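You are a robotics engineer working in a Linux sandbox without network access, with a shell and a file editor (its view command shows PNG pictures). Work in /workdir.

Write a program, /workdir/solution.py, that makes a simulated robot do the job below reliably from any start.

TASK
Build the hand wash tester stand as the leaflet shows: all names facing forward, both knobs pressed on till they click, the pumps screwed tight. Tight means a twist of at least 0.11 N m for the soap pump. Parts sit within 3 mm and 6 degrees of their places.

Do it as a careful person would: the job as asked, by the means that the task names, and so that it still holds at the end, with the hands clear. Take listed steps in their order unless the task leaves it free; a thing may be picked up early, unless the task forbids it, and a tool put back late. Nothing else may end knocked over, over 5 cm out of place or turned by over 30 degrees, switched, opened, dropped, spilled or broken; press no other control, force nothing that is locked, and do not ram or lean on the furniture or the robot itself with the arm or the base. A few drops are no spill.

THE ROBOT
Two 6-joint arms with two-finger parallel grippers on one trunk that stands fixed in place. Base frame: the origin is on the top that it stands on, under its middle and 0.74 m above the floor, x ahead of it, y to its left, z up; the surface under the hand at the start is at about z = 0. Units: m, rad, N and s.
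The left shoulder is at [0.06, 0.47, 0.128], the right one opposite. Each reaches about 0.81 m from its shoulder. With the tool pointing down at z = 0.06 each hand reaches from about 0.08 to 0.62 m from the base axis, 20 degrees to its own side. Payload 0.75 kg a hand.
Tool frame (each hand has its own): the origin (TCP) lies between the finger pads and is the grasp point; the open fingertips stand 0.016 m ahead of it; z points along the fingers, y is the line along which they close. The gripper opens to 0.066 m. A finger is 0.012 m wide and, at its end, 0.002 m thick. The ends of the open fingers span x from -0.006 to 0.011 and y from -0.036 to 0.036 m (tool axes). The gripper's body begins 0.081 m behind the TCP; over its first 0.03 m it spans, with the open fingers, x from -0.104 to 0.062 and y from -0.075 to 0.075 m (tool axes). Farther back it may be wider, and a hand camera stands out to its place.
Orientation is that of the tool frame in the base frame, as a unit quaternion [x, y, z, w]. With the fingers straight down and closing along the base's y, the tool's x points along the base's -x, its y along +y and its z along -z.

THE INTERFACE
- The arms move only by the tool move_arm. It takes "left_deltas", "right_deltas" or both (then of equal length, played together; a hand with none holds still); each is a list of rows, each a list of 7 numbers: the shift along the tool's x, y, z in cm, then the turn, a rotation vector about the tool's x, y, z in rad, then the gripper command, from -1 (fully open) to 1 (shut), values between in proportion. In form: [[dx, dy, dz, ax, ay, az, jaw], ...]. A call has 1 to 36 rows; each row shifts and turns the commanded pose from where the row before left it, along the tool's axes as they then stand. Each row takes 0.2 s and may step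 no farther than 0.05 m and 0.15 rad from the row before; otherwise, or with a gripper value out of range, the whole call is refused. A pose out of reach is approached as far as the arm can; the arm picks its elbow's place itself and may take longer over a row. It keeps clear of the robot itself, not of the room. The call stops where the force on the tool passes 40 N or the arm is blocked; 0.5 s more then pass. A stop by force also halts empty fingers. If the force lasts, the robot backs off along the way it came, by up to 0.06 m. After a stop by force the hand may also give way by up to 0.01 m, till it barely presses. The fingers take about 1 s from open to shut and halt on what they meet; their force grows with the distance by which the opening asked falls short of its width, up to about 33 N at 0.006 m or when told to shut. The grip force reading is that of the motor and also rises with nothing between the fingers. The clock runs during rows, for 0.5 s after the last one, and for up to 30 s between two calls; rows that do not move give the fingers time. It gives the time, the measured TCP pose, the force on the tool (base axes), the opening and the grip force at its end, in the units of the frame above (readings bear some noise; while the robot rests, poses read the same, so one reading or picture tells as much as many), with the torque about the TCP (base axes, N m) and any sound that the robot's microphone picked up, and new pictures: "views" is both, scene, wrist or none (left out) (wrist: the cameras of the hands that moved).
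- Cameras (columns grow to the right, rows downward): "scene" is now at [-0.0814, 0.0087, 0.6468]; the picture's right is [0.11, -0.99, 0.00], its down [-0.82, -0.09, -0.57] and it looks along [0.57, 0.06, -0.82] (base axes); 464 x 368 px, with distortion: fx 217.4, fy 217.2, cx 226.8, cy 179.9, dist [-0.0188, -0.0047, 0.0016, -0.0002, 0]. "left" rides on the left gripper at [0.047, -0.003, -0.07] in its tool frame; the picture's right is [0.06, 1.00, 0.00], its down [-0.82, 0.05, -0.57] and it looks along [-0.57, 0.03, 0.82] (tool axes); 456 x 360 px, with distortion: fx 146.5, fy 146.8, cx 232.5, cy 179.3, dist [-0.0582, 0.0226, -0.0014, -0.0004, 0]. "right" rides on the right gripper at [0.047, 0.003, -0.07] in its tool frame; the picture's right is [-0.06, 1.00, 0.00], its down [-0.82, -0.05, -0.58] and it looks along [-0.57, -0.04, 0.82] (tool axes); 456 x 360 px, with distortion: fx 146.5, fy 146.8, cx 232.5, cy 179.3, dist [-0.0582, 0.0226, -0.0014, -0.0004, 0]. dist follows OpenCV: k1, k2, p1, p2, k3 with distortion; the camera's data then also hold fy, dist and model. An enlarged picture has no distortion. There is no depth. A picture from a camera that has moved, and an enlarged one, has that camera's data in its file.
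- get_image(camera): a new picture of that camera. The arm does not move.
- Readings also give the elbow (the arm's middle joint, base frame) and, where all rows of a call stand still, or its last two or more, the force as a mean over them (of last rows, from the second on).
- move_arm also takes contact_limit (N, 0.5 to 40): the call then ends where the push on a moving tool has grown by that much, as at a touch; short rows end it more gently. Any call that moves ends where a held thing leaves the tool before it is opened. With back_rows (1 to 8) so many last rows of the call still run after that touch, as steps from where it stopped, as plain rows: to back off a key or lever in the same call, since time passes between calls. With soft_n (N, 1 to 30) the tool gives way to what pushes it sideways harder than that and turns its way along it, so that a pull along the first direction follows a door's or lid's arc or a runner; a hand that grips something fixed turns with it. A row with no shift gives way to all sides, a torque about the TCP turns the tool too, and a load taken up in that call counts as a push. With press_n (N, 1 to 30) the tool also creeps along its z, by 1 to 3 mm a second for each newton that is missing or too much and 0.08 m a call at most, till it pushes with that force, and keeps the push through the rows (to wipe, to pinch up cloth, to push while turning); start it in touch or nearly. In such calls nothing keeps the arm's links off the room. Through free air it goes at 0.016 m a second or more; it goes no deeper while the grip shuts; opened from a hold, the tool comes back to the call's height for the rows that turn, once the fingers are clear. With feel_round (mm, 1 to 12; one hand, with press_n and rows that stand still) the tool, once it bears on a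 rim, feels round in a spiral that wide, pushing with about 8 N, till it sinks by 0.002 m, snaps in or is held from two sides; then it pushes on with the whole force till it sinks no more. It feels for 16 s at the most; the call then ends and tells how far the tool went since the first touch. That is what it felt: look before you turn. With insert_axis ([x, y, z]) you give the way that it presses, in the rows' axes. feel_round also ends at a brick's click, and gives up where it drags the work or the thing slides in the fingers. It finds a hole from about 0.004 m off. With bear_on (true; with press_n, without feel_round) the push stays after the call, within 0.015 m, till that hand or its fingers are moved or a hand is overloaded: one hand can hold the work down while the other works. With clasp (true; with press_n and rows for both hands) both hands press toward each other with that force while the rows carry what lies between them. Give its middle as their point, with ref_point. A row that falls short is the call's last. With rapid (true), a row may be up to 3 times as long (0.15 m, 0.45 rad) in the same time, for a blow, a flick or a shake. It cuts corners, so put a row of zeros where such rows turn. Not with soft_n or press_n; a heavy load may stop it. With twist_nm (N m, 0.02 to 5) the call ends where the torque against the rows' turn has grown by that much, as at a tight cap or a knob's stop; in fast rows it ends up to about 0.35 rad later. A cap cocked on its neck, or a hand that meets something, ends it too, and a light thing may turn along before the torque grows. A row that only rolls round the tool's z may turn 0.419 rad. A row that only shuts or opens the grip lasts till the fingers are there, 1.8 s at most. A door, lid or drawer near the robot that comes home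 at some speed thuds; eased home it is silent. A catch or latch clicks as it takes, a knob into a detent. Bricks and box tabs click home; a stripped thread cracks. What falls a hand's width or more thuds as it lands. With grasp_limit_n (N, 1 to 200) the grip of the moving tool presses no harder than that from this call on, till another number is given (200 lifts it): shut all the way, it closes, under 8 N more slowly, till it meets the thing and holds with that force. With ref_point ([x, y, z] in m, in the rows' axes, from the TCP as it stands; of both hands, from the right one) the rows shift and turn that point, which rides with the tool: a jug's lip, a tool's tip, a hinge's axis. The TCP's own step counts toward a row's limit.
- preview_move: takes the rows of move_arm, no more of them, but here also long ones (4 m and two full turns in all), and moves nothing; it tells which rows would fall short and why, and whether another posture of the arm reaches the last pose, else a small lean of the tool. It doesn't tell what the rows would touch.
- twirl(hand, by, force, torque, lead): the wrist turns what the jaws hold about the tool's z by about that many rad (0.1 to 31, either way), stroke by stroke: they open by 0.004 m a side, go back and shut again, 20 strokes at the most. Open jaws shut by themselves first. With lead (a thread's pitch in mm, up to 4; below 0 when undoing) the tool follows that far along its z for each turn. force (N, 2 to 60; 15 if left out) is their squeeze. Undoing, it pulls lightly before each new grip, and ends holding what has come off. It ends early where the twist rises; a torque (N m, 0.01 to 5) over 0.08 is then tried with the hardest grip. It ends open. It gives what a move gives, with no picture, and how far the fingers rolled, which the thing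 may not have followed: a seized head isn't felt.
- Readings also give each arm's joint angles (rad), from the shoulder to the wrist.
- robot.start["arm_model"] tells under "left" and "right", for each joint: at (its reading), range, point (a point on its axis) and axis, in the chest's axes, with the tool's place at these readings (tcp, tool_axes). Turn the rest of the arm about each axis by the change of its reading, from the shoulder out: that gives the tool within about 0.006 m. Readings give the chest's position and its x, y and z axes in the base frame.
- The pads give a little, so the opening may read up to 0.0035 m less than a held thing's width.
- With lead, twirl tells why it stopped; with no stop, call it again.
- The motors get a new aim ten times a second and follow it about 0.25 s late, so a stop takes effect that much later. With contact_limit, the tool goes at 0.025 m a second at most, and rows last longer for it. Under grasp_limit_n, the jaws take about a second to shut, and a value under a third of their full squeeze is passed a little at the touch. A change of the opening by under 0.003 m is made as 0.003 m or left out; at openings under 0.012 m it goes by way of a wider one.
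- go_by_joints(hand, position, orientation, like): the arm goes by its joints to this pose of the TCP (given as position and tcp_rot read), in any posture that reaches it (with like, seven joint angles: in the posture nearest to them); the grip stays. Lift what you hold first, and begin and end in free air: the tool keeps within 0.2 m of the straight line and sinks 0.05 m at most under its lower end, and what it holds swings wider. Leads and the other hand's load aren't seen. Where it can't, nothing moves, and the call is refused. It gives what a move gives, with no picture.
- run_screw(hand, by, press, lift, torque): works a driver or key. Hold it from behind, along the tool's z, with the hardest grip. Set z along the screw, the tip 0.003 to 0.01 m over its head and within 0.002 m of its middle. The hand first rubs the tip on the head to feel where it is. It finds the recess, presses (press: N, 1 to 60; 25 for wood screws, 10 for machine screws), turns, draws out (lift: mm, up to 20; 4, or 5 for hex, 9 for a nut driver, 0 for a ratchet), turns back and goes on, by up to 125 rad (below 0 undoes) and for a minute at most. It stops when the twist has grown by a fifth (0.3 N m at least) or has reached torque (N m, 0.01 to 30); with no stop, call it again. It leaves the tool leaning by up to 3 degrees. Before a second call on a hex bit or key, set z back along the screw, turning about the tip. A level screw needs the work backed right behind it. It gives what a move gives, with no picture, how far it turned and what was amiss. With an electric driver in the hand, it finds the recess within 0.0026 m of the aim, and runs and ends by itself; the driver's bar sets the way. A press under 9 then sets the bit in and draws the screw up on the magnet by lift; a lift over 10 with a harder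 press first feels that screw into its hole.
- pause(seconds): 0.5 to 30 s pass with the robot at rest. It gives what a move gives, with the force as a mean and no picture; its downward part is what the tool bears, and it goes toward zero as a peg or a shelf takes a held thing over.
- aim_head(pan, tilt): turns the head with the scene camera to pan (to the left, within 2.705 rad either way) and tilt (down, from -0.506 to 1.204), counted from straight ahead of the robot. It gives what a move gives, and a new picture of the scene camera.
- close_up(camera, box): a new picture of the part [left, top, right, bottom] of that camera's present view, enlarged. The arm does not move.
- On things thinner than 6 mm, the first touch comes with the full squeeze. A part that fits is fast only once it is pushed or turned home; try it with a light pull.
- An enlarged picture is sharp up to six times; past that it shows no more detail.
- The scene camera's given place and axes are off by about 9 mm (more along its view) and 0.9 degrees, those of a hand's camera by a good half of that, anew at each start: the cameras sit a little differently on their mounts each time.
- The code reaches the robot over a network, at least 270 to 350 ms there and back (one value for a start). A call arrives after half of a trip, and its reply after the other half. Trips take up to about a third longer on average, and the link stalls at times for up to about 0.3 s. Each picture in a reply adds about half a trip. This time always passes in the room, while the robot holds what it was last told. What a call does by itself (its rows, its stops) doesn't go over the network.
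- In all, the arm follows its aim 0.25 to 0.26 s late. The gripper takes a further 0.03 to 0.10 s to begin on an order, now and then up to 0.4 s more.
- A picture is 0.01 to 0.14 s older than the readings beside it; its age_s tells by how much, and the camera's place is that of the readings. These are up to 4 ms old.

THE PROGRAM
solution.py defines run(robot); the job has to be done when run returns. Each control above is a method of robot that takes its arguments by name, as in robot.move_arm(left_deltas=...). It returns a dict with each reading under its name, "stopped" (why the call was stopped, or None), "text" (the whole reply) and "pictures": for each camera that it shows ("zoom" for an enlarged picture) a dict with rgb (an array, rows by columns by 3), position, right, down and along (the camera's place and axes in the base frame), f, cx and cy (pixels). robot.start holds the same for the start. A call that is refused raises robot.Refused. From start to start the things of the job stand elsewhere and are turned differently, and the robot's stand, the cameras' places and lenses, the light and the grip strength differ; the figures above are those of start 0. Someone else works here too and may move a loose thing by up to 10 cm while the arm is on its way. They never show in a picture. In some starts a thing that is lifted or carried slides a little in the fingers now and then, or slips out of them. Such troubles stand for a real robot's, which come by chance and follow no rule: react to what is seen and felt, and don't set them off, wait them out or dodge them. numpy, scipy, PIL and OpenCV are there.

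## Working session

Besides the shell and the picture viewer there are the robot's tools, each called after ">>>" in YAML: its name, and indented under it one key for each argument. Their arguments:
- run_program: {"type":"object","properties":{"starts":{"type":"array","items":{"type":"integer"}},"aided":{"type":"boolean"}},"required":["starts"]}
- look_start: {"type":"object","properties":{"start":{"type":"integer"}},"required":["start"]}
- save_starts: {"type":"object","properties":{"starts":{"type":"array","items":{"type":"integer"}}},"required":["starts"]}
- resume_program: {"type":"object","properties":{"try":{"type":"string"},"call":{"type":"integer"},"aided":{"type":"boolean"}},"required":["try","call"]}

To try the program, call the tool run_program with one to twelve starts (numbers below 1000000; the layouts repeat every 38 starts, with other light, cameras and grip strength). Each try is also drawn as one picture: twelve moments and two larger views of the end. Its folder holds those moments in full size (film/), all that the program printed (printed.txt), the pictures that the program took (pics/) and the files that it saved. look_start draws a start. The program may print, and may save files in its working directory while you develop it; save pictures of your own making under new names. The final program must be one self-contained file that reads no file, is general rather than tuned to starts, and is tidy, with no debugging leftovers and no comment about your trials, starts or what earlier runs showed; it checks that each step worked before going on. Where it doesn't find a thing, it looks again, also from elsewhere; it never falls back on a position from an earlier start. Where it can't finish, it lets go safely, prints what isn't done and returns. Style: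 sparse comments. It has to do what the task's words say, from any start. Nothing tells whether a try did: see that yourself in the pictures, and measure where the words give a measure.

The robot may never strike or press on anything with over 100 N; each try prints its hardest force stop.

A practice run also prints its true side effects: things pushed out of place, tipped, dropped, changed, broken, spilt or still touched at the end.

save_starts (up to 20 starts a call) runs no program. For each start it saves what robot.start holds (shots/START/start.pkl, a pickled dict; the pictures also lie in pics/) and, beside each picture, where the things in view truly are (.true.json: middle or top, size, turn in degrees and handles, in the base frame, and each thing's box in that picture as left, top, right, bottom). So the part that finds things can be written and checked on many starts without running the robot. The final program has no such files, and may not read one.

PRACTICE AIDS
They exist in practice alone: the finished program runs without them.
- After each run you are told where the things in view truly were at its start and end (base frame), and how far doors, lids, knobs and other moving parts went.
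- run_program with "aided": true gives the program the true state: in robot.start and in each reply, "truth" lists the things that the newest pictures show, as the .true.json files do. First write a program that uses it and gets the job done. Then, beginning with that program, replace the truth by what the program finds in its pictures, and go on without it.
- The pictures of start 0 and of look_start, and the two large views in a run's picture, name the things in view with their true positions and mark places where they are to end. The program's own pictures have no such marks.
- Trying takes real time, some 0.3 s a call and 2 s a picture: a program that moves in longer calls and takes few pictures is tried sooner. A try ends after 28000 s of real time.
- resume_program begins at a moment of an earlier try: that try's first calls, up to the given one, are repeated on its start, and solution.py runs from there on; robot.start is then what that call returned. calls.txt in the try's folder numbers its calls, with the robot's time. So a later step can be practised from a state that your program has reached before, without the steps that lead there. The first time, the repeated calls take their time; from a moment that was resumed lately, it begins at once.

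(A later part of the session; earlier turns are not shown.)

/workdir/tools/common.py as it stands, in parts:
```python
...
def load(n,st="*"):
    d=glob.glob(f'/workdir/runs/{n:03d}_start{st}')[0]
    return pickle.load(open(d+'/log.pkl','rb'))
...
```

View /workdir/view/a.png

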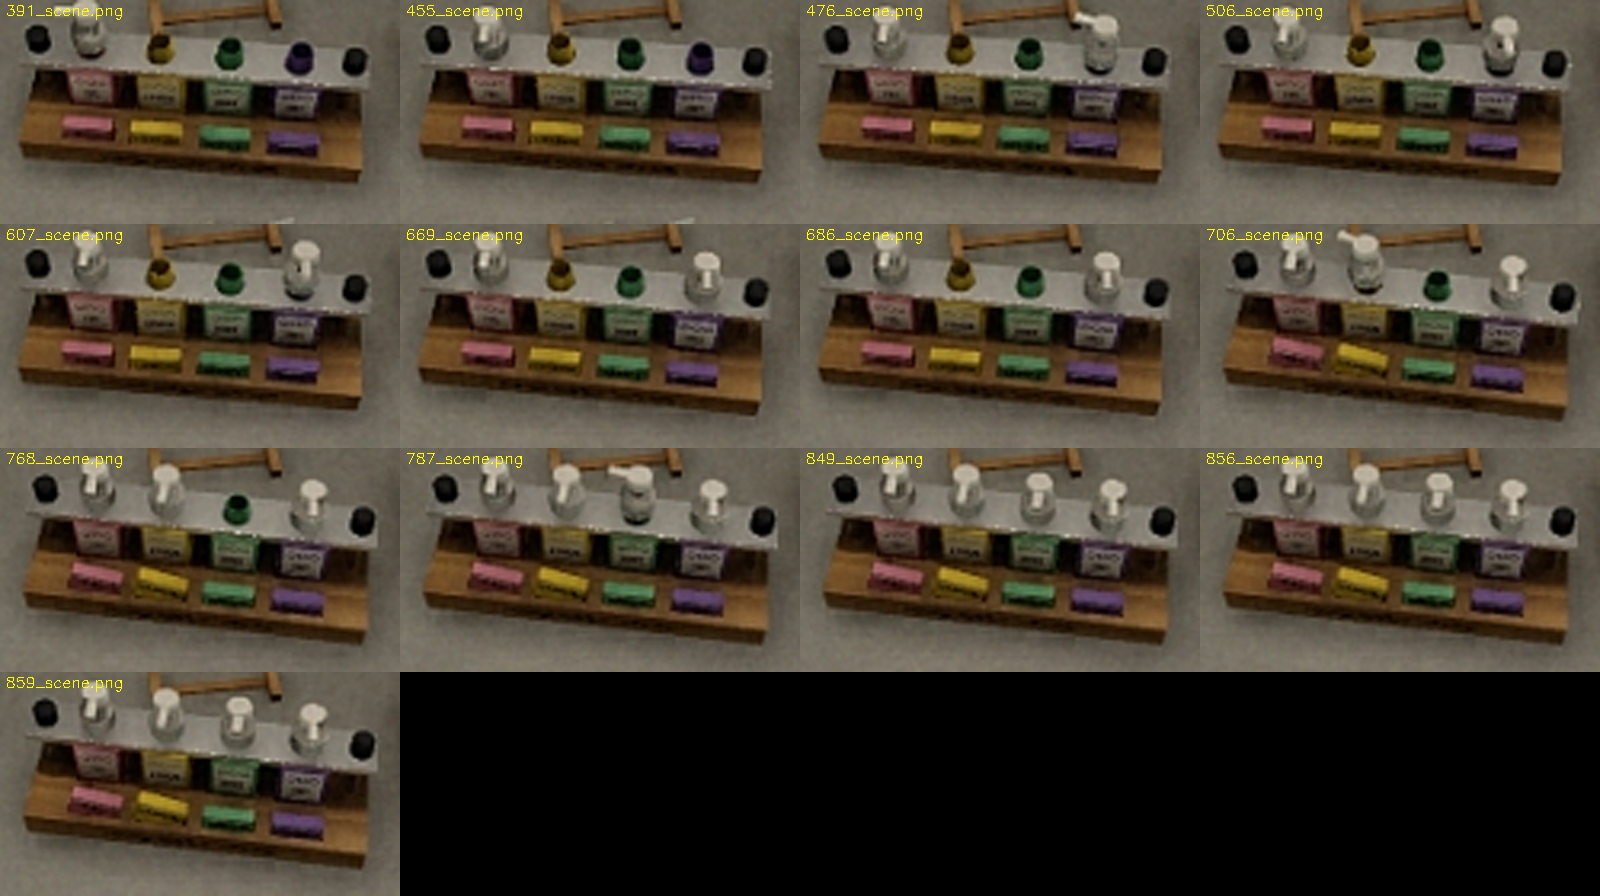

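```bash
cd /workdir; python - <<'E'
import cv2,numpy as np,glob,os,json
ims=[]
for d,lo,hi in (('/workdir/runs/060_start601/',706,728),('/workdir/runs/061_start611/',686,709)):
    fs=sorted(glob.glob(d+'pics/*.png'),key=lambda f:int(os.path.basename(f).split('_')[0]))
    calls=[l.split() for l in open(d+'calls.txt')]
    pc=[c for c in calls if c[3] in('get_image','close_up','aim_head')]
    print(len(fs),len(pc))
    row=[]
    for f in fs:
        n=int(os.path.basename(f).split('_')[0])
        if lo<n<=hi:
            j=json.load(open(f[:-4]+'.json')); print(os.path.basename(f),{k:np.round(j[k],3).tolist() for k in('position','along','right')})
            if 'scene' not in f:
                im=cv2.resize(cv2.imread(f),(456,360)); cv2.putText(im,d[-4:-1]+' '+os.path.basename(f),(5,15),0,0.5,(0,255,255)); row.append(im)
    ims+=(row+[row[0]*0]*6)[:6]
cv2.imwrite('/workdir/view/a.png',np.vstack([np.hstack(ims[i:i+3]) for i in range(0,len(ims),3)]))
E
awk '$1>=660 && $1<=700' runs/060_start601/calls.txt | awk '{printf "%s:%s:%s  ", $1,$2,substr($4,1,4)}' | fold -w 200; echo; echo; awk '$1>=650 && $1<=700' runs/061_start611/calls.txt | awk '{printf "%s:%s:%s  ", $1,$2,substr($4,1,4)}' | fold -w 200; echo; cat src/30_arm.py
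```

```text
424 421
708_zoom.png {'position': [0.235, -0.307, 0.164], 'along': [0.174, -0.133, -0.976], 'right': [0.621, 0.784, 0.004]}
713_right.png {'position': [0.219, -0.297, 0.15], 'along': [0.183, -0.136, -0.974], 'right': [0.63, 0.777, 0.01]}
715_right.png {'position': [0.318, -0.055, 0.172], 'along': [-0.815, 0.383, 0.435], 'right': [-0.4, -0.915, 0.057]}
717_right.png {'position': [0.32, -0.055, 0.105], 'along': [-0.811, 0.394, 0.431], 'right': [-0.41, -0.91, 0.06]}
725_scene.png {'position': [-0.083, -0.0, 0.644], 'along': [0.54, -0.0, -0.841], 'right': [-0.0, -1.0, 0.0]}
727_right.png {'position': [0.218, -0.071, 0.241], 'along': [0.147, 0.571, -0.808], 'right': [-0.94, 0.336, 0.066]}
728_zoom.png {'position': [0.218, -0.071, 0.241], 'along': [0.147, 0.571, -0.808], 'right': [-0.94, 0.336, 0.066]}
334 331
687_zoom.png {'position': [-0.083, -0.0, 0.644], 'along': [0.541, -0.001, -0.841], 'right': [-0.002, -1.0, 0.0]}
689_zoom.png {'position': [0.322, -0.4, 0.152], 'along': [0.001, 0.186, -0.983], 'right': [-0.153, 0.971, 0.183]}
694_right.png {'position': [0.287, -0.391, 0.145], 'along': [0.017, 0.197, -0.98], 'right': [-0.16, 0.968, 0.192]}
696_right.png {'position': [0.249, 0.053, 0.183], 'along': [0.94, -0.116, 0.322], 'right': [0.121, 0.993, 0.007]}
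698_right.png {'position': [0.254, 0.052, 0.12], 'along': [0.958, -0.111, 0.265], 'right': [0.116, 0.993, -0.006]}
706_scene.png {'position': [-0.083, -0.0, 0.644], 'along': [0.541, -0.001, -0.841], 'right': [-0.002, -1.0, 0.0]}
708_left.png {'position': [0.354, 0.074, 0.241], 'along': [-0.248, -0.553, -0.796], 'right': [0.92, -0.391, -0.015]}
709_zoom.png {'position': [0.354, 0.074, 0.241], 'along': [-0.248, -0.553, -0.796], 'right': [0.92, -0.391, -0.015]}
660:1729.3:move  661:1731.3:move  662:1733.0:move  663:1735.2:move  664:1735.5:get_  665:1744.0:move  666:1744.3:get_  667:1748.6:move  668:1748.9:get_  669:1752.4:move  670:1770.9:move  671:1771.9:go
_b  672:1773.8:move  673:1776.4:move  674:1778.1:move  675:1785.3:move  676:1785.6:get_  677:1790.6:move  678:1790.9:get_  679:1791.7:clos  680:1796.7:move  681:1800.3:move  682:1802.1:move  683:1803.
9:move  684:1805.8:move  685:1808.2:move  686:1812.7:move  687:1815.5:move  688:1832.6:move  689:1833.6:go_b  690:1836.0:move  691:1839.3:move  692:1840.3:go_b  693:1842.2:move  694:1844.4:move  695:1
846.0:move  696:1846.3:get_  697:1847.1:clos  698:1850.7:move  699:1854.3:move  700:1856.1:move  

650:1763.3:get_  651:1768.0:move  652:1768.3:get_  653:1772.0:move  654:1779.3:move  655:1780.4:go_b  656:1782.7:move  657:1785.3:move  658:1787.0:move  659:1794.0:move  660:1794.4:get_  661:1799.8:mo
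ve  662:1800.2:get_  663:1801.0:clos  664:1804.4:move  665:1807.8:move  666:1809.6:move  667:1811.5:move  668:1813.3:move  669:1815.8:move  670:1821.4:move  671:1824.3:move  672:1841.9:move  673:1843.
0:go_b  674:1844.8:move  675:1847.2:move  676:1848.8:move  677:1849.2:get_  678:1850.1:clos  679:1853.8:move  680:1857.4:move  681:1859.3:move  682:1861.4:move  683:1870.3:move  684:1872.3:move  685:1
873.4:go_b  686:1875.2:move  687:1877.7:move  688:1879.3:move  689:1879.6:get_  690:1880.5:clos  691:1891.0:move  692:1894.3:move  693:1898.1:move  694:1900.0:move  695:1902.0:move  696:1911.3:move  6
97:1915.2:move  698:1916.3:go_b  699:1918.1:move  700:1920.6:move  
# ---------------------------------------------------------------- arms

UPPER, FORE, HAND = np.array([0.06, 0, 0.3]), 0.3, 0.1998
JOINT_LOW = np.array([-2.0, -1.2, 0.4, -2.9, 0.25, -2.97])
JOINT_HIGH = np.array([2.0, 1.17, 2.85, 2.9, 2.12, 2.97])
FRICTION = np.array([6.3, 11, 8.5, 2, 2.5, 6.5]) * 1e-3
YIELD = np.array([4.5, 4, 4, 10, 9, 15]) * 1e-3
OPEN = 0.066
PADS, TIPS = 0.003 * X, 0.004 * X + 0.016 * Z


def beads(a, b, r0, r1, n):
    return np.column_stack([np.linspace(a, b, n), np.linspace(r0, r1, n)]) * MM


FINGER_BALLS = np.vstack([beads((x0, 1, 15), (x1, 4.5, 3), 1.5, 4, 4) for x0, x1 in ((0, -2), (8, 8))]
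                         + [beads((x0, 6.5, -4), (x1, 17, -52), 5.5, 15, 6) for x0, x1 in ((-3, -15), (8, 16))])
HAND_BALLS = np.vstack([beads((x, -58, -94), (x, 58, -94), 17, 17, 8) for x in (-12, 12)]
                       + [beads((-19, y, -86), (19, y, -86), 8, 8, 3) for y in (-69, 69)]
                       + [beads((55, 0, -85), (40, 0, -88), 20, 16, 2), beads((0, 0, -120), (0, 0, -200), 40, 48, 3),
                          beads((-50, 0, -128), (-105, 0, -122), 30, 38, 3)])
UPPER_BALLS = np.vstack([beads((0, 0, 150), (0, 0, 300), 24, 24, 4), beads((60, 0, 300), (60, 0, 300), 55, 55, 1)])
FORE_BALLS = beads((0, 0, 60), (0, 0, 250), 38, 42, 4)


def place_balls(M, balls):
    centres = carry(M, balls[:, :3])
    return np.concatenate([centres, np.broadcast_to(balls[:, 3:], centres.shape[:-1] + (1,))], -1)


def hand_balls(opening):
    finger = FINGER_BALLS + [0, opening / 2, 0, 0]
    return np.vstack([finger, finger * [1, -1, 1, 1], HAND_BALLS])


class Link:
    """The connection to the robot: its latest readings, and how many clicks it has heard that no pop has undone."""

    def __init__(self, robot):
        self.robot, self.state, self.clicks = robot, robot.start, 0

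    def call(self, name, **arguments):
        try:
            reply = getattr(self.robot, name)(**arguments)
        except self.robot.Refused as refusal:
            raise Failed(f"{name} was refused: {refusal}")
        if "left_position" in reply:
            self.state = reply
        sounds = " ".join(line for line in reply["text"].splitlines() if "heard" in line)
        self.clicks += ("snap" in sounds or "click" in sounds) - ("pop" in sounds)
        return reply


class Camera:
    def __init__(self, link, name):
        self.link, self.name = link, name
        self.wide = View(link.robot.start["pictures"][name])
        self.error = np.eye(4)

    def eye(self):
        return self.wide.given @ self.error

    def locate(self, view):
        view.pose = view.given @ self.error
        return view

    def shoot(self, points=None, margin=8):
        """A picture, enlarged so that it just holds the given points."""
        if points is None:
            return self.locate(View(self.link.call("get_image", camera=self.name)["pictures"][self.name]))
        size = self.wide.size
        local = carry(inv(self.eye()), points)
        uv = np.clip(local[:, :2] / np.maximum(local[:, 2:], 0.005) * self.wide.focal + self.wide.centre, 0, size)
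        low, high = uv.min(0) - margin, uv.max(0) + margin
        half = size * np.clip(max((high - low) / size), 1 / 6, 0.98) / 2
        middle = np.clip((low + high) / 2, half, size - half)
        box = np.round([*(middle - half), *(middle + half)]).astype(int).tolist()
        return self.locate(View(self.link.call("close_up", camera=self.name, box=box)["pictures"]["zoom"]))


class Arm(Camera):
    """One arm and its camera. Joint angles and poses are the true ones, as far as calibration knows them."""

    def __init__(self, link, name):
        super().__init__(link, name)
        self.side = 1 if name == "left" else -1
        self.shoulder = np.array([0.06, 0.47 * self.side, 0.128])
        self.zero = np.zeros(6)
        self.mount = self.nominal_mount = inv(self.read_pose()) @ self.wide.given
        self.aim = None
        self.jaw = OPEN
        self.bias = np.zeros(6)
        self.held = self.grasp = self.origin = None

    def reading(self, key):
        return self.link.state[f"{self.name}_{key}"]

    def read_pose(self):
        return frame(Rotation.from_quat(self.reading("tcp_rot")).as_matrix(), self.reading("position"))

    @property
    def q(self):
        return self.solve(self.read_pose()) + self.zero

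    @property
    def pose(self):
        return self.tool(self.q)

    @property
    def opening(self):
        return self.reading("grip_width")

    def links(self, q):
        q = np.moveaxis(q, -1, 0)
        upper = shift(self.shoulder) @ spin(Z, q[0]) @ spin(Y, q[1])
        fore = upper @ shift(UPPER) @ spin(Y, q[2])
        return upper, fore, fore @ shift(FORE * Z) @ spin(Z, q[3]) @ spin(Y, q[4]) @ spin(Z, q[5]) @ shift(HAND * Z)

    def tool(self, q):
        return self.links(q)[2]

    def solve(self, M):
        wrist = M[..., :3, 3] - HAND * M[..., :3, 2] - self.shoulder
        a, crank, d = norm(UPPER), np.arctan2(UPPER[0], UPPER[2]), norm(wrist, axis=-1)
        lean = between(wrist, Z) - np.arccos(np.clip((a * a + d * d - FORE ** 2) / (2 * a * d), -1, 1))
        bend = np.pi - np.arccos(np.clip((a * a + FORE ** 2 - d * d) / (2 * a * FORE), -1, 1))
        N = spin(Y, -lean - bend) @ spin(Z, -heading(wrist)) @ M
        return np.stack([heading(wrist), lean - crank, bend + crank, np.arctan2(N[..., 1, 2], N[..., 0, 2]),
                         np.arccos(np.clip(N[..., 2, 2], -1, 1)), np.arctan2(N[..., 2, 1], -N[..., 2, 0])], -1)

    @staticmethod
    def leeway(q):
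        return np.minimum(q - JOINT_LOW, JOINT_HIGH - q).min(-1)

    def balls(self, q, opening):
        upper, fore, tool = self.links(q)
        return np.concatenate([place_balls(tool, hand_balls(opening)), place_balls(upper, UPPER_BALLS),
                               place_balls(fore, FORE_BALLS)], -2)

    def sag(self, q):
        """How far the weight of the arm turns the shoulder and the elbow past their commands."""
        upper, fore, tool = self.links(q)
        masses = [(0.8, carry(upper, [0.02, 0, 0.2])), (0.73, carry(fore, 0.185 * Z)), (0.66, carry(tool, -0.1 * Z))]
        sag = np.zeros(6)
        for joint, link in ((1, upper), (2, fore)):
            moment = sum(np.cross(at - link[:3, 3], -9.81 * mass * Z) for mass, at in masses[joint - 1:])
            sag[joint] = 0.003 * moment @ link[:3, 1]
        return sag

    def eye(self):
        return self.pose @ self.mount

    def locate(self, view):
        view.q = self.solve(view.given @ inv(self.nominal_mount)) + self.zero
        view.tool = self.tool(view.q)
        view.pose = view.tool @ self.mount
        view.fingers = [(solid, inv(self.mount) @ shift(side * self.opening / 2 * Y))
                        for side, finger in FINGERS.items() for solid in finger.solids]
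        return view

    def take_over(self):
        """Commands the present pose anew, so that the commanded pose is known."""
        self.aim = self.tool(self.q - self.zero - self.sag(self.q))
        self.link.call("go_by_joints", hand=self.name, position=self.aim[:3, 3].tolist(),
                       orientation=Rotation.from_matrix(self.aim[:3, :3]).as_quat().tolist(),
                       like=self.reading("joint angles"))

    def send(self, aims, **options):
        """Plays commanded poses. A stop is a failure, unless the hand is pressing."""
        rows, last = [], self.aim
        for aim in aims:
            step = inv(last) @ aim
            n = int(max(norm(step[:3, 3]) / 0.049, norm(rotvec(step[:3, :3])) / 0.149)) + 1
            for i in range(n):
                part = rotvec(step[:3, :3]) / n
                move = turn(-i * part) @ step[:3, 3] / n
                last = last @ frame(turn(part), move)
                rows.append(([*np.round([*move * 100, *part], 7).tolist(), float(1 - 2 * self.jaw / OPEN)], last))
        for first in range(0, len(rows), 36):
            chunk = rows[first:first + 36]
            reply = self.link.call("move_arm", **{f"{self.name}_deltas": [row for row, _ in chunk]}, **options)
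            self.aim = chunk[-1][1]
            if reply["stopped"]:
                self.aim = self.read_pose()
                if "press_n" not in options:
                    raise Failed(reply["stopped"])
                break
        return reply

    def command(self, q):
        return q - self.zero - self.sag(q) + self.bias

    def follow(self, path, dwell=1, **options):
        """Moves through joint angles, leading each joint by its sag and its friction."""
        last, aims, way = self.q, [], np.zeros(6)
        for q in path:
            way = np.clip(way + (q - last) / 0.002, -1, 1)
            aims.append(self.tool(self.command(q) + way * FRICTION))
            last = q
        return self.send(aims + aims[-1:] * dwell + [self.tool(self.command(last))], **options)

    def straight(self, start, goal, step):
        """Joint angles along a straight way of the tool."""
        twist = offset(start, goal, start[:3, 3])
        n = int(max(norm(twist[:3]) / step, norm(twist[3:]) / 0.1)) + 1
        path = self.solve(nudge(start, np.outer(np.arange(1, n + 1) / n, twist), start[:3, 3]))
        jump = np.abs(np.diff(np.vstack([self.solve(start), path]), axis=0)).max()
        if self.leeway(path).min() < min(self.leeway(self.solve(start)), 0) - 0.06 or jump > 1:
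            raise Failed(f"the {self.name} hand can't go straight there")
        return path

    def glide(self, *goals, step=0.012, start=None, **options):
        stops = [self.pose if start is None else start, *goals]
        return self.follow(np.vstack([self.straight(a, b, step) for a, b in zip(stops, goals)]), **options)

    def learn(self, goal):
        """Takes up what the last free move missed its goal by, unless the robot cut that move short."""
        if "out of reach" not in self.link.state["text"]:
            self.bias = np.clip(self.bias + 0.8 * (self.solve(goal) - self.q), -0.02, 0.02)

    def press(self, force, angles=(0, 0, 0), axis=Z, **options):
        """Pushes straight down while the tool turns through the angles, then lets the push go."""
        reply = self.send(self.aim @ spin(axis, angles), press_n=force, insert_axis=(-self.pose[2, :3]).tolist(), **options)
        self.take_over()
        return reply

    def lean(self, force):
        """Brings the force on the resting tool to this vector, by leading each joint as far as it will yield."""
        jacobian = (self.tool(self.q + 1e-4 * np.eye(6))[:, :3, 3] - self.pose[:3, 3]) / 1e-4
        lead = YIELD * (jacobian @ (self.reading("contact_force") - force))
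        self.send(self.tool(self.solve(self.aim) + np.outer([0.25, 0.5, 0.75, 1], lead)))

    def grip(self, opening, **options):
        self.jaw = np.clip(opening, 0, OPEN)
        return self.send([self.aim] * 3, **options)
```

View /workdir/view/a.png

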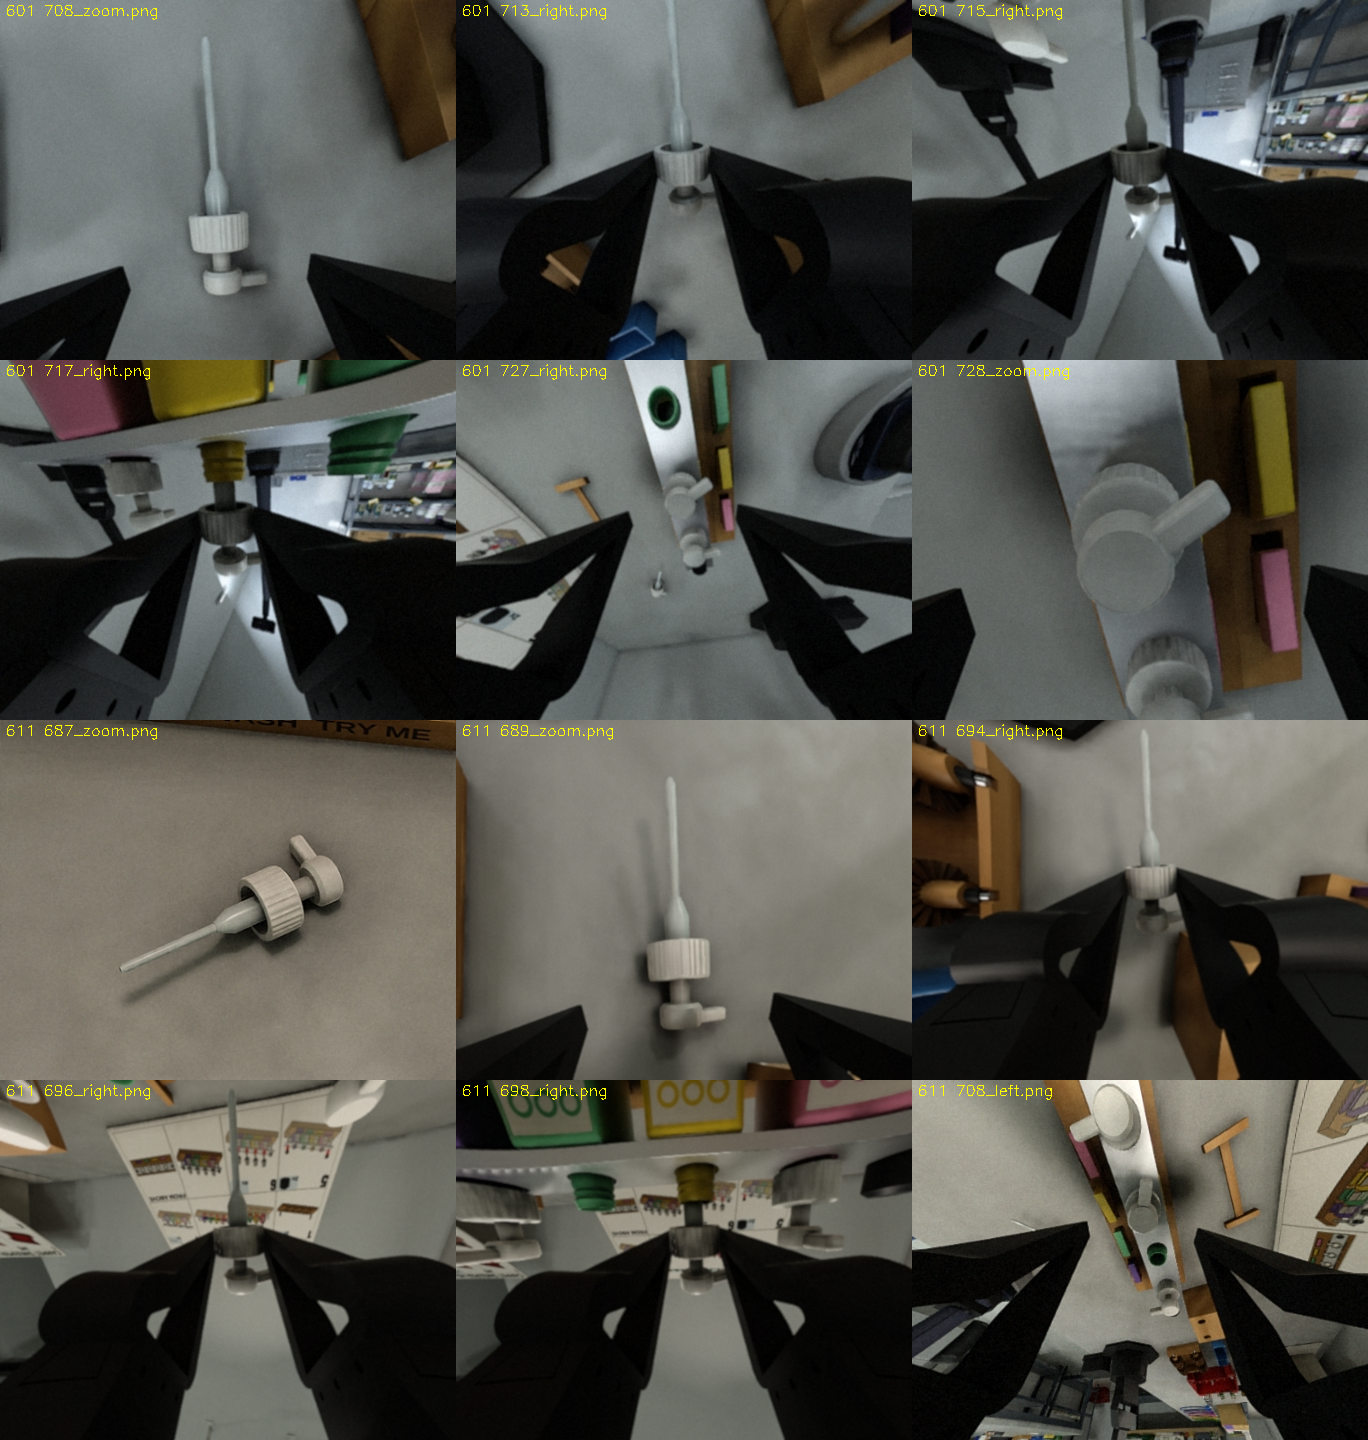

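```bash
cd /workdir; grep -l 'The stand is built\|Not done' runs/*/printed.txt | wc -l; grep -c '^base: the .* tile sits badly' runs/*/printed.txt | grep -v ':0'; ls exp | tr '\n' ' '; cat tools/mk.sh; cat exp/e18.py; cat exp/e14.py
```

```text
186
runs/060_start601/printed.txt:3
runs/061_start611/printed.txt:2
cal1.pkl cal1.py cal2.py cal3.py cal4.py cal5.py debug.py drop.py e1.py e10.py e11.py e12.py e13.py e14.py e15.py e16.py e17.py e18.py e19.py e2.py e3.py e4.py e5.py e6.py e7.py e8.py e9.py fing.py full.py geo1.py geo2.py lag.py lib0.py mounts.pkl res.py strip.py t20.py t21.py t22.py t23.py t24.py t25.py t26.py t27.py t28.py t29.py t30.py t31.py t32.py t33.py t34.py #!/bin/sh
# mk.sh eN [run call]
cd /workdir; (cat src/*.py exp/debug.py; echo "RUN,CALL='$2',${3:-0}"; cat exp/$1.py) > solution.py; python -m py_compile solution.py
# bench: resume a failed try after its drop.  mk.sh e18 <calibration run> <cp>
CASES = {'503': ('green tile', (0.22, 0.05, 0), ['pink tile', 'yellow tile']), '513': ('bar', (0.40, 0.07, 0), [c + ' tile' for c in COLOURS])}
def run(robot):
    room = restore(robot, RUN, CALL)
    name, where, tiles = CASES[RUN[-3:]]
    for t in room.things:
        if t.kind is BOTTLE or t.name in tiles: t.placed = t.done = True
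    room.put_base(room.base.pose)
    for arm in room.arms: arm.take_over()
    P = next(t for t in room.things if t.name == name)
    P.lose(np.array(where))
    for k in range(ROUNDS):
        try:
            work_on(room, P)
            if P.done: break
        except Failed as f:
            note('FAILED', str(f), None if P.pose is None else (P.middle / MM, P.pose[:3, :3].ravel()), P.crooked, P.evidence); print(f); P.failures += 1; recover(room)
    checkpoint(room)
ROUNDS = 6
def run(robot):
    room = Room(robot)
    for arm in room.arms: arm.take_over()
    get_ready(room); refresh(room, room.all(BOTTLE)[0]); checkpoint(room)
```

```bash
cd /workdir; cat > solution.py <<'E'
import numpy as np
def run(robot):
    def show(tag, r=None):
        p = robot.get_image(camera="scene")
        robot.close_up(camera="scene", box=[165, 125, 290, 224])
        s = r or robot.start
        print(tag, s["right_position"], s["right_contact_force"], s["right_grip_width"], s["right_torque"])
        for t in p.get("truth", []):
            if any(k in str(t) for k in ("tile", "tester base", "pump")):
                print("   ", {k: v for k, v in t.items() if k in ("name", "middle", "turn")})
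    print(robot.start["text"])
    show("after press")
    jaw = 1 - 2 * 0.054 / 0.066
    show("opened", robot.move_arm(right_deltas=[[0, 0, 0, 0, 0, 0, jaw]] * 3))
    show("retreated", robot.move_arm(right_deltas=[[0, 0, -0.95, 0, 0, 0, jaw]] * 9 + [[0, 0, 0, 0, 0, 0, jaw]] * 2))
E
```

```text
(no output)
```

>>> resume_program:
  try: "061_start611"
  call: 655
  aided: true

```text
start 611: the program ran to its end; ended at 1789 s after 8 calls; force stops 0; side effects: none; picture: runs/062_start611/film.png
truly, at the start (base frame, m): tester base middle [0.325, 0.008, 0.048], turned -95.0 degrees; pink tester bottle middle [0.15, 0.099, 0.047], turned -78.0 degrees; pink scent tile middle [0.469, 0.319, 0.015], turned 16.0 degrees; yellow tester bottle middle [0.427, 0.207, 0.047], turned 176.0 degrees; yellow scent tile middle [0.552, 0.339, 0.015], turned 78.0 degrees; green tester bottle middle [0.125, 0.201, 0.047], turned 75.0 degrees; green scent tile middle [0.312, 0.195, 0.015], turned 179.0 degrees; purple tester bottle middle [0.25, 0.411, 0.047], turned 8.0 degrees; purple scent tile middle [0.334, 0.395, 0.015], turned -50.0 degrees; locking bar middle [0.457, -0.012, 0.015], turned -83.0 degrees; soap pump middle [0.258, -0.365, 0.019], turned 52.0 degrees; soap pump middle [0.193, -0.302, 0.019], turned -83.0 degrees; soap pump middle [0.195, -0.024, 0.019], turned 142.0 degrees; soap pump middle [0.455, -0.365, 0.019], turned 13.0 degrees; locking knob middle [0.275, -0.178, 0.009], turned -59.0 degrees; locking knob middle [0.221, -0.171, 0.009], turned 21.0 degrees
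truly, at the end (base frame, m): tester base middle [0.316, 0.004, 0.048], turned -97.0 degrees; pink tester bottle middle [0.344, 0.091, 0.055], turned -97.0 degrees; pink scent tile middle [0.294, 0.096, 0.035], turned -98.0 degrees; yellow tester bottle middle [0.336, 0.032, 0.055], turned -97.0 degrees; yellow scent tile middle [0.286, 0.04, 0.037], turned -97.0 degrees; green tester bottle middle [0.328, -0.028, 0.055], turned -97.0 degrees; green scent tile middle [0.277, -0.021, 0.031], turned -98.0 degrees; purple tester bottle middle [0.321, -0.087, 0.055], turned -98.0 degrees; purple scent tile middle [0.27, -0.08, 0.031], turned -97.0 degrees; locking bar middle [0.332, 0.002, 0.082], turned -97.0 degrees; soap pump middle [0.339, 0.037, 0.085], turned 151.0 degrees; soap pump middle [0.166, 0.035, 0.019], turned -19.0 degrees; soap pump middle [0.315, -0.087, 0.077], turned -94.0 degrees; soap pump middle [0.338, 0.092, 0.077], turned -94.0 degrees; locking knob middle [0.315, -0.133, 0.095], turned -108.0 degrees; locking knob middle [0.35, 0.137, 0.095], turned 55.0 degrees
time_s: 1780.4
left_position: [0.3616, 0.4246, 0.2937]
left_tcp_rot: [0.003, 1.0, -0.015, 0.0]
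left_contact_force: [0.7, -0.1, -0.2]
left_torque: [0.05, 0.01, -0.01]
left_grip_width: 0.0658
left_gripper_force: 0.1
left_joint angles: [0.131, -0.162, 0.0, 1.532, 0.03, 1.768, 0.131]
left_elbow: [0.0699, 0.4691, 0.434]
right_position: [0.3282, 0.0412, 0.1189]
right_tcp_rot: [0.024, 0.808, -0.037, 0.587]
right_contact_force: [0.2, -2.8, -1.6]
right_torque: [0.05, -0.03, 0.06]
right_grip_width: 0.0286
right_gripper_force: 25.1
right_joint angles: [1.422, 0.801, 0.0, 1.157, -1.299, 1.403, 1.892]
right_elbow: [0.0981, -0.2158, 0.294]
chest position: [-0.0001, -0.0001, 0.1281]
chest axes: [[1.0, 0.0, 0.0], [0.0, 1.0, 0.0], [0.0, 0.0, 1.0]]
head pan, tilt: [-0.002, 0.998]
after press [0.3282, 0.0412, 0.1189] [0.2, -2.8, -1.6] 0.0286 [0.05, -0.03, 0.06]
    {'name': 'tester base'}
    {'name': 'pink scent tile'}
    {'name': 'yellow scent tile'}
    {'name': 'green scent tile'}
    {'name': 'purple scent tile'}
    {'name': 'soap pump'}
    {'name': 'soap pump'}
    {'name': 'soap pump'}
    {'name': 'soap pump'}
opened [0.3282, 0.0412, 0.119] [-0.2, -0.4, 0.2] 0.0536 [-0.04, 0.01, 0.03]
    {'name': 'tester base'}
    {'name': 'pink scent tile'}
    {'name': 'yellow scent tile'}
    {'name': 'green scent tile'}
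    {'name': 'purple scent tile'}
    {'name': 'soap pump'}
    {'name': 'soap pump'}
    {'name': 'soap pump'}
    {'name': 'soap pump'}
retreated [0.2482, 0.0478, 0.1364] [-0.3, -0.4, -1.8] 0.0536 [0.04, 0.01, 0.02]
    {'name': 'tester base'}
    {'name': 'pink scent tile'}
    {'name': 'yellow scent tile'}
    {'name': 'green scent tile'}
    {'name': 'purple scent tile'}
    {'name': 'soap pump'}
    {'name': 'soap pump'}
    {'name': 'soap pump'}
    {'name': 'soap pump'}
```

```bash
cd /workdir && cp solution.py exp/e20.py && cp bak/final_060.py solution.py && ls -d runs/062* && ls runs/062*/pics
```

```text
runs/062_start611
713_scene.json
713_scene.png
714_zoom.json
714_zoom.png
716_scene.json
716_scene.png
717_zoom.json
717_zoom.png
719_scene.json
719_scene.png
720_zoom.json
720_zoom.png
```

```bash
cd /workdir && cmp solution.py bak/final_060.py && echo "solution.py = final_060"; python - <<'E'
import cv2,numpy as np
d='/workdir/runs/062_start611/pics/'
ims=[cv2.putText(cv2.imread(d+n+'_zoom.png'),t,(5,15),0,0.5,(0,255,255)) for n,t in (('714','after press'),('717','opened'),('720','retreated'))]
cv2.imwrite('/workdir/view/a.png',np.hstack(ims))
E
```

```text
solution.py = final_060
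```

View /workdir/view/a.png

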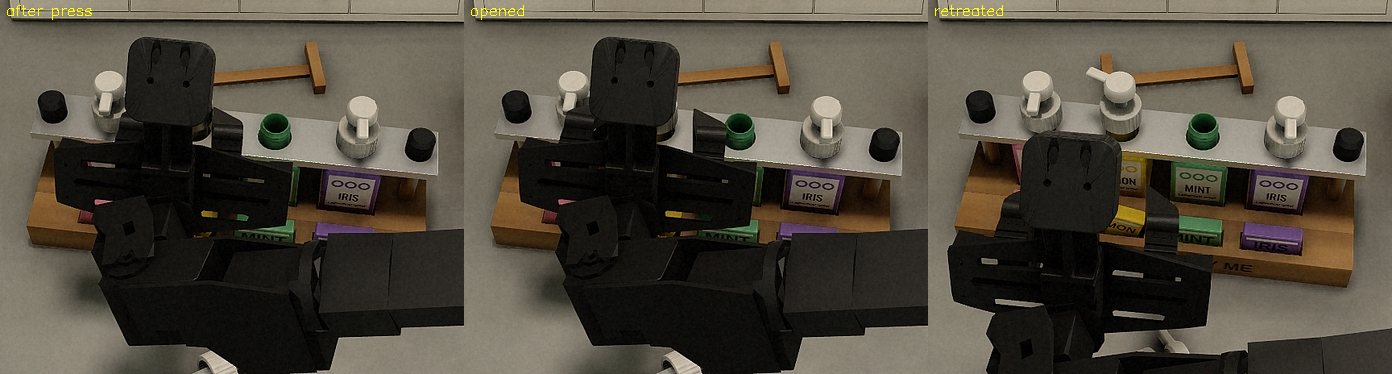

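```bash
cd /workdir; cmp solution.py runs/061_start611/solution.py && cmp solution.py runs/060_start600/solution.py && echo "identical to the tested program"; python -m py_compile solution.py && python tools/unused.py; grep -n -i -E 'open\(|pickle|imread|imwrite|np\.load|truth|note\(|checkpoint|finale|start [0-9]|debug|TODO' solution.py; grep -n '^import\|^from' solution.py; grep -n 'print(' solution.py
```

```text
identical to the tested program
unused names {'_'}
undefined set() unused imports set()
attrs never read set()
long Counter({120: 20})
6:import itertools
7:from contextlib import suppress
8:from copy import copy
9:from functools import cached_property, lru_cache
11:import cv2
12:import numpy as np
13:from scipy import ndimage
14:from scipy.optimize import least_squares
15:from scipy.spatial import ConvexHull
16:from scipy.spatial.transform import Rotation
1550:            print(failure)
2431:            print(f"{thing.name}: {failure}")
2444:    print("The stand is built." if room.base.done else "Not done: " + ", ".join(undone + ["the last check"]))
```

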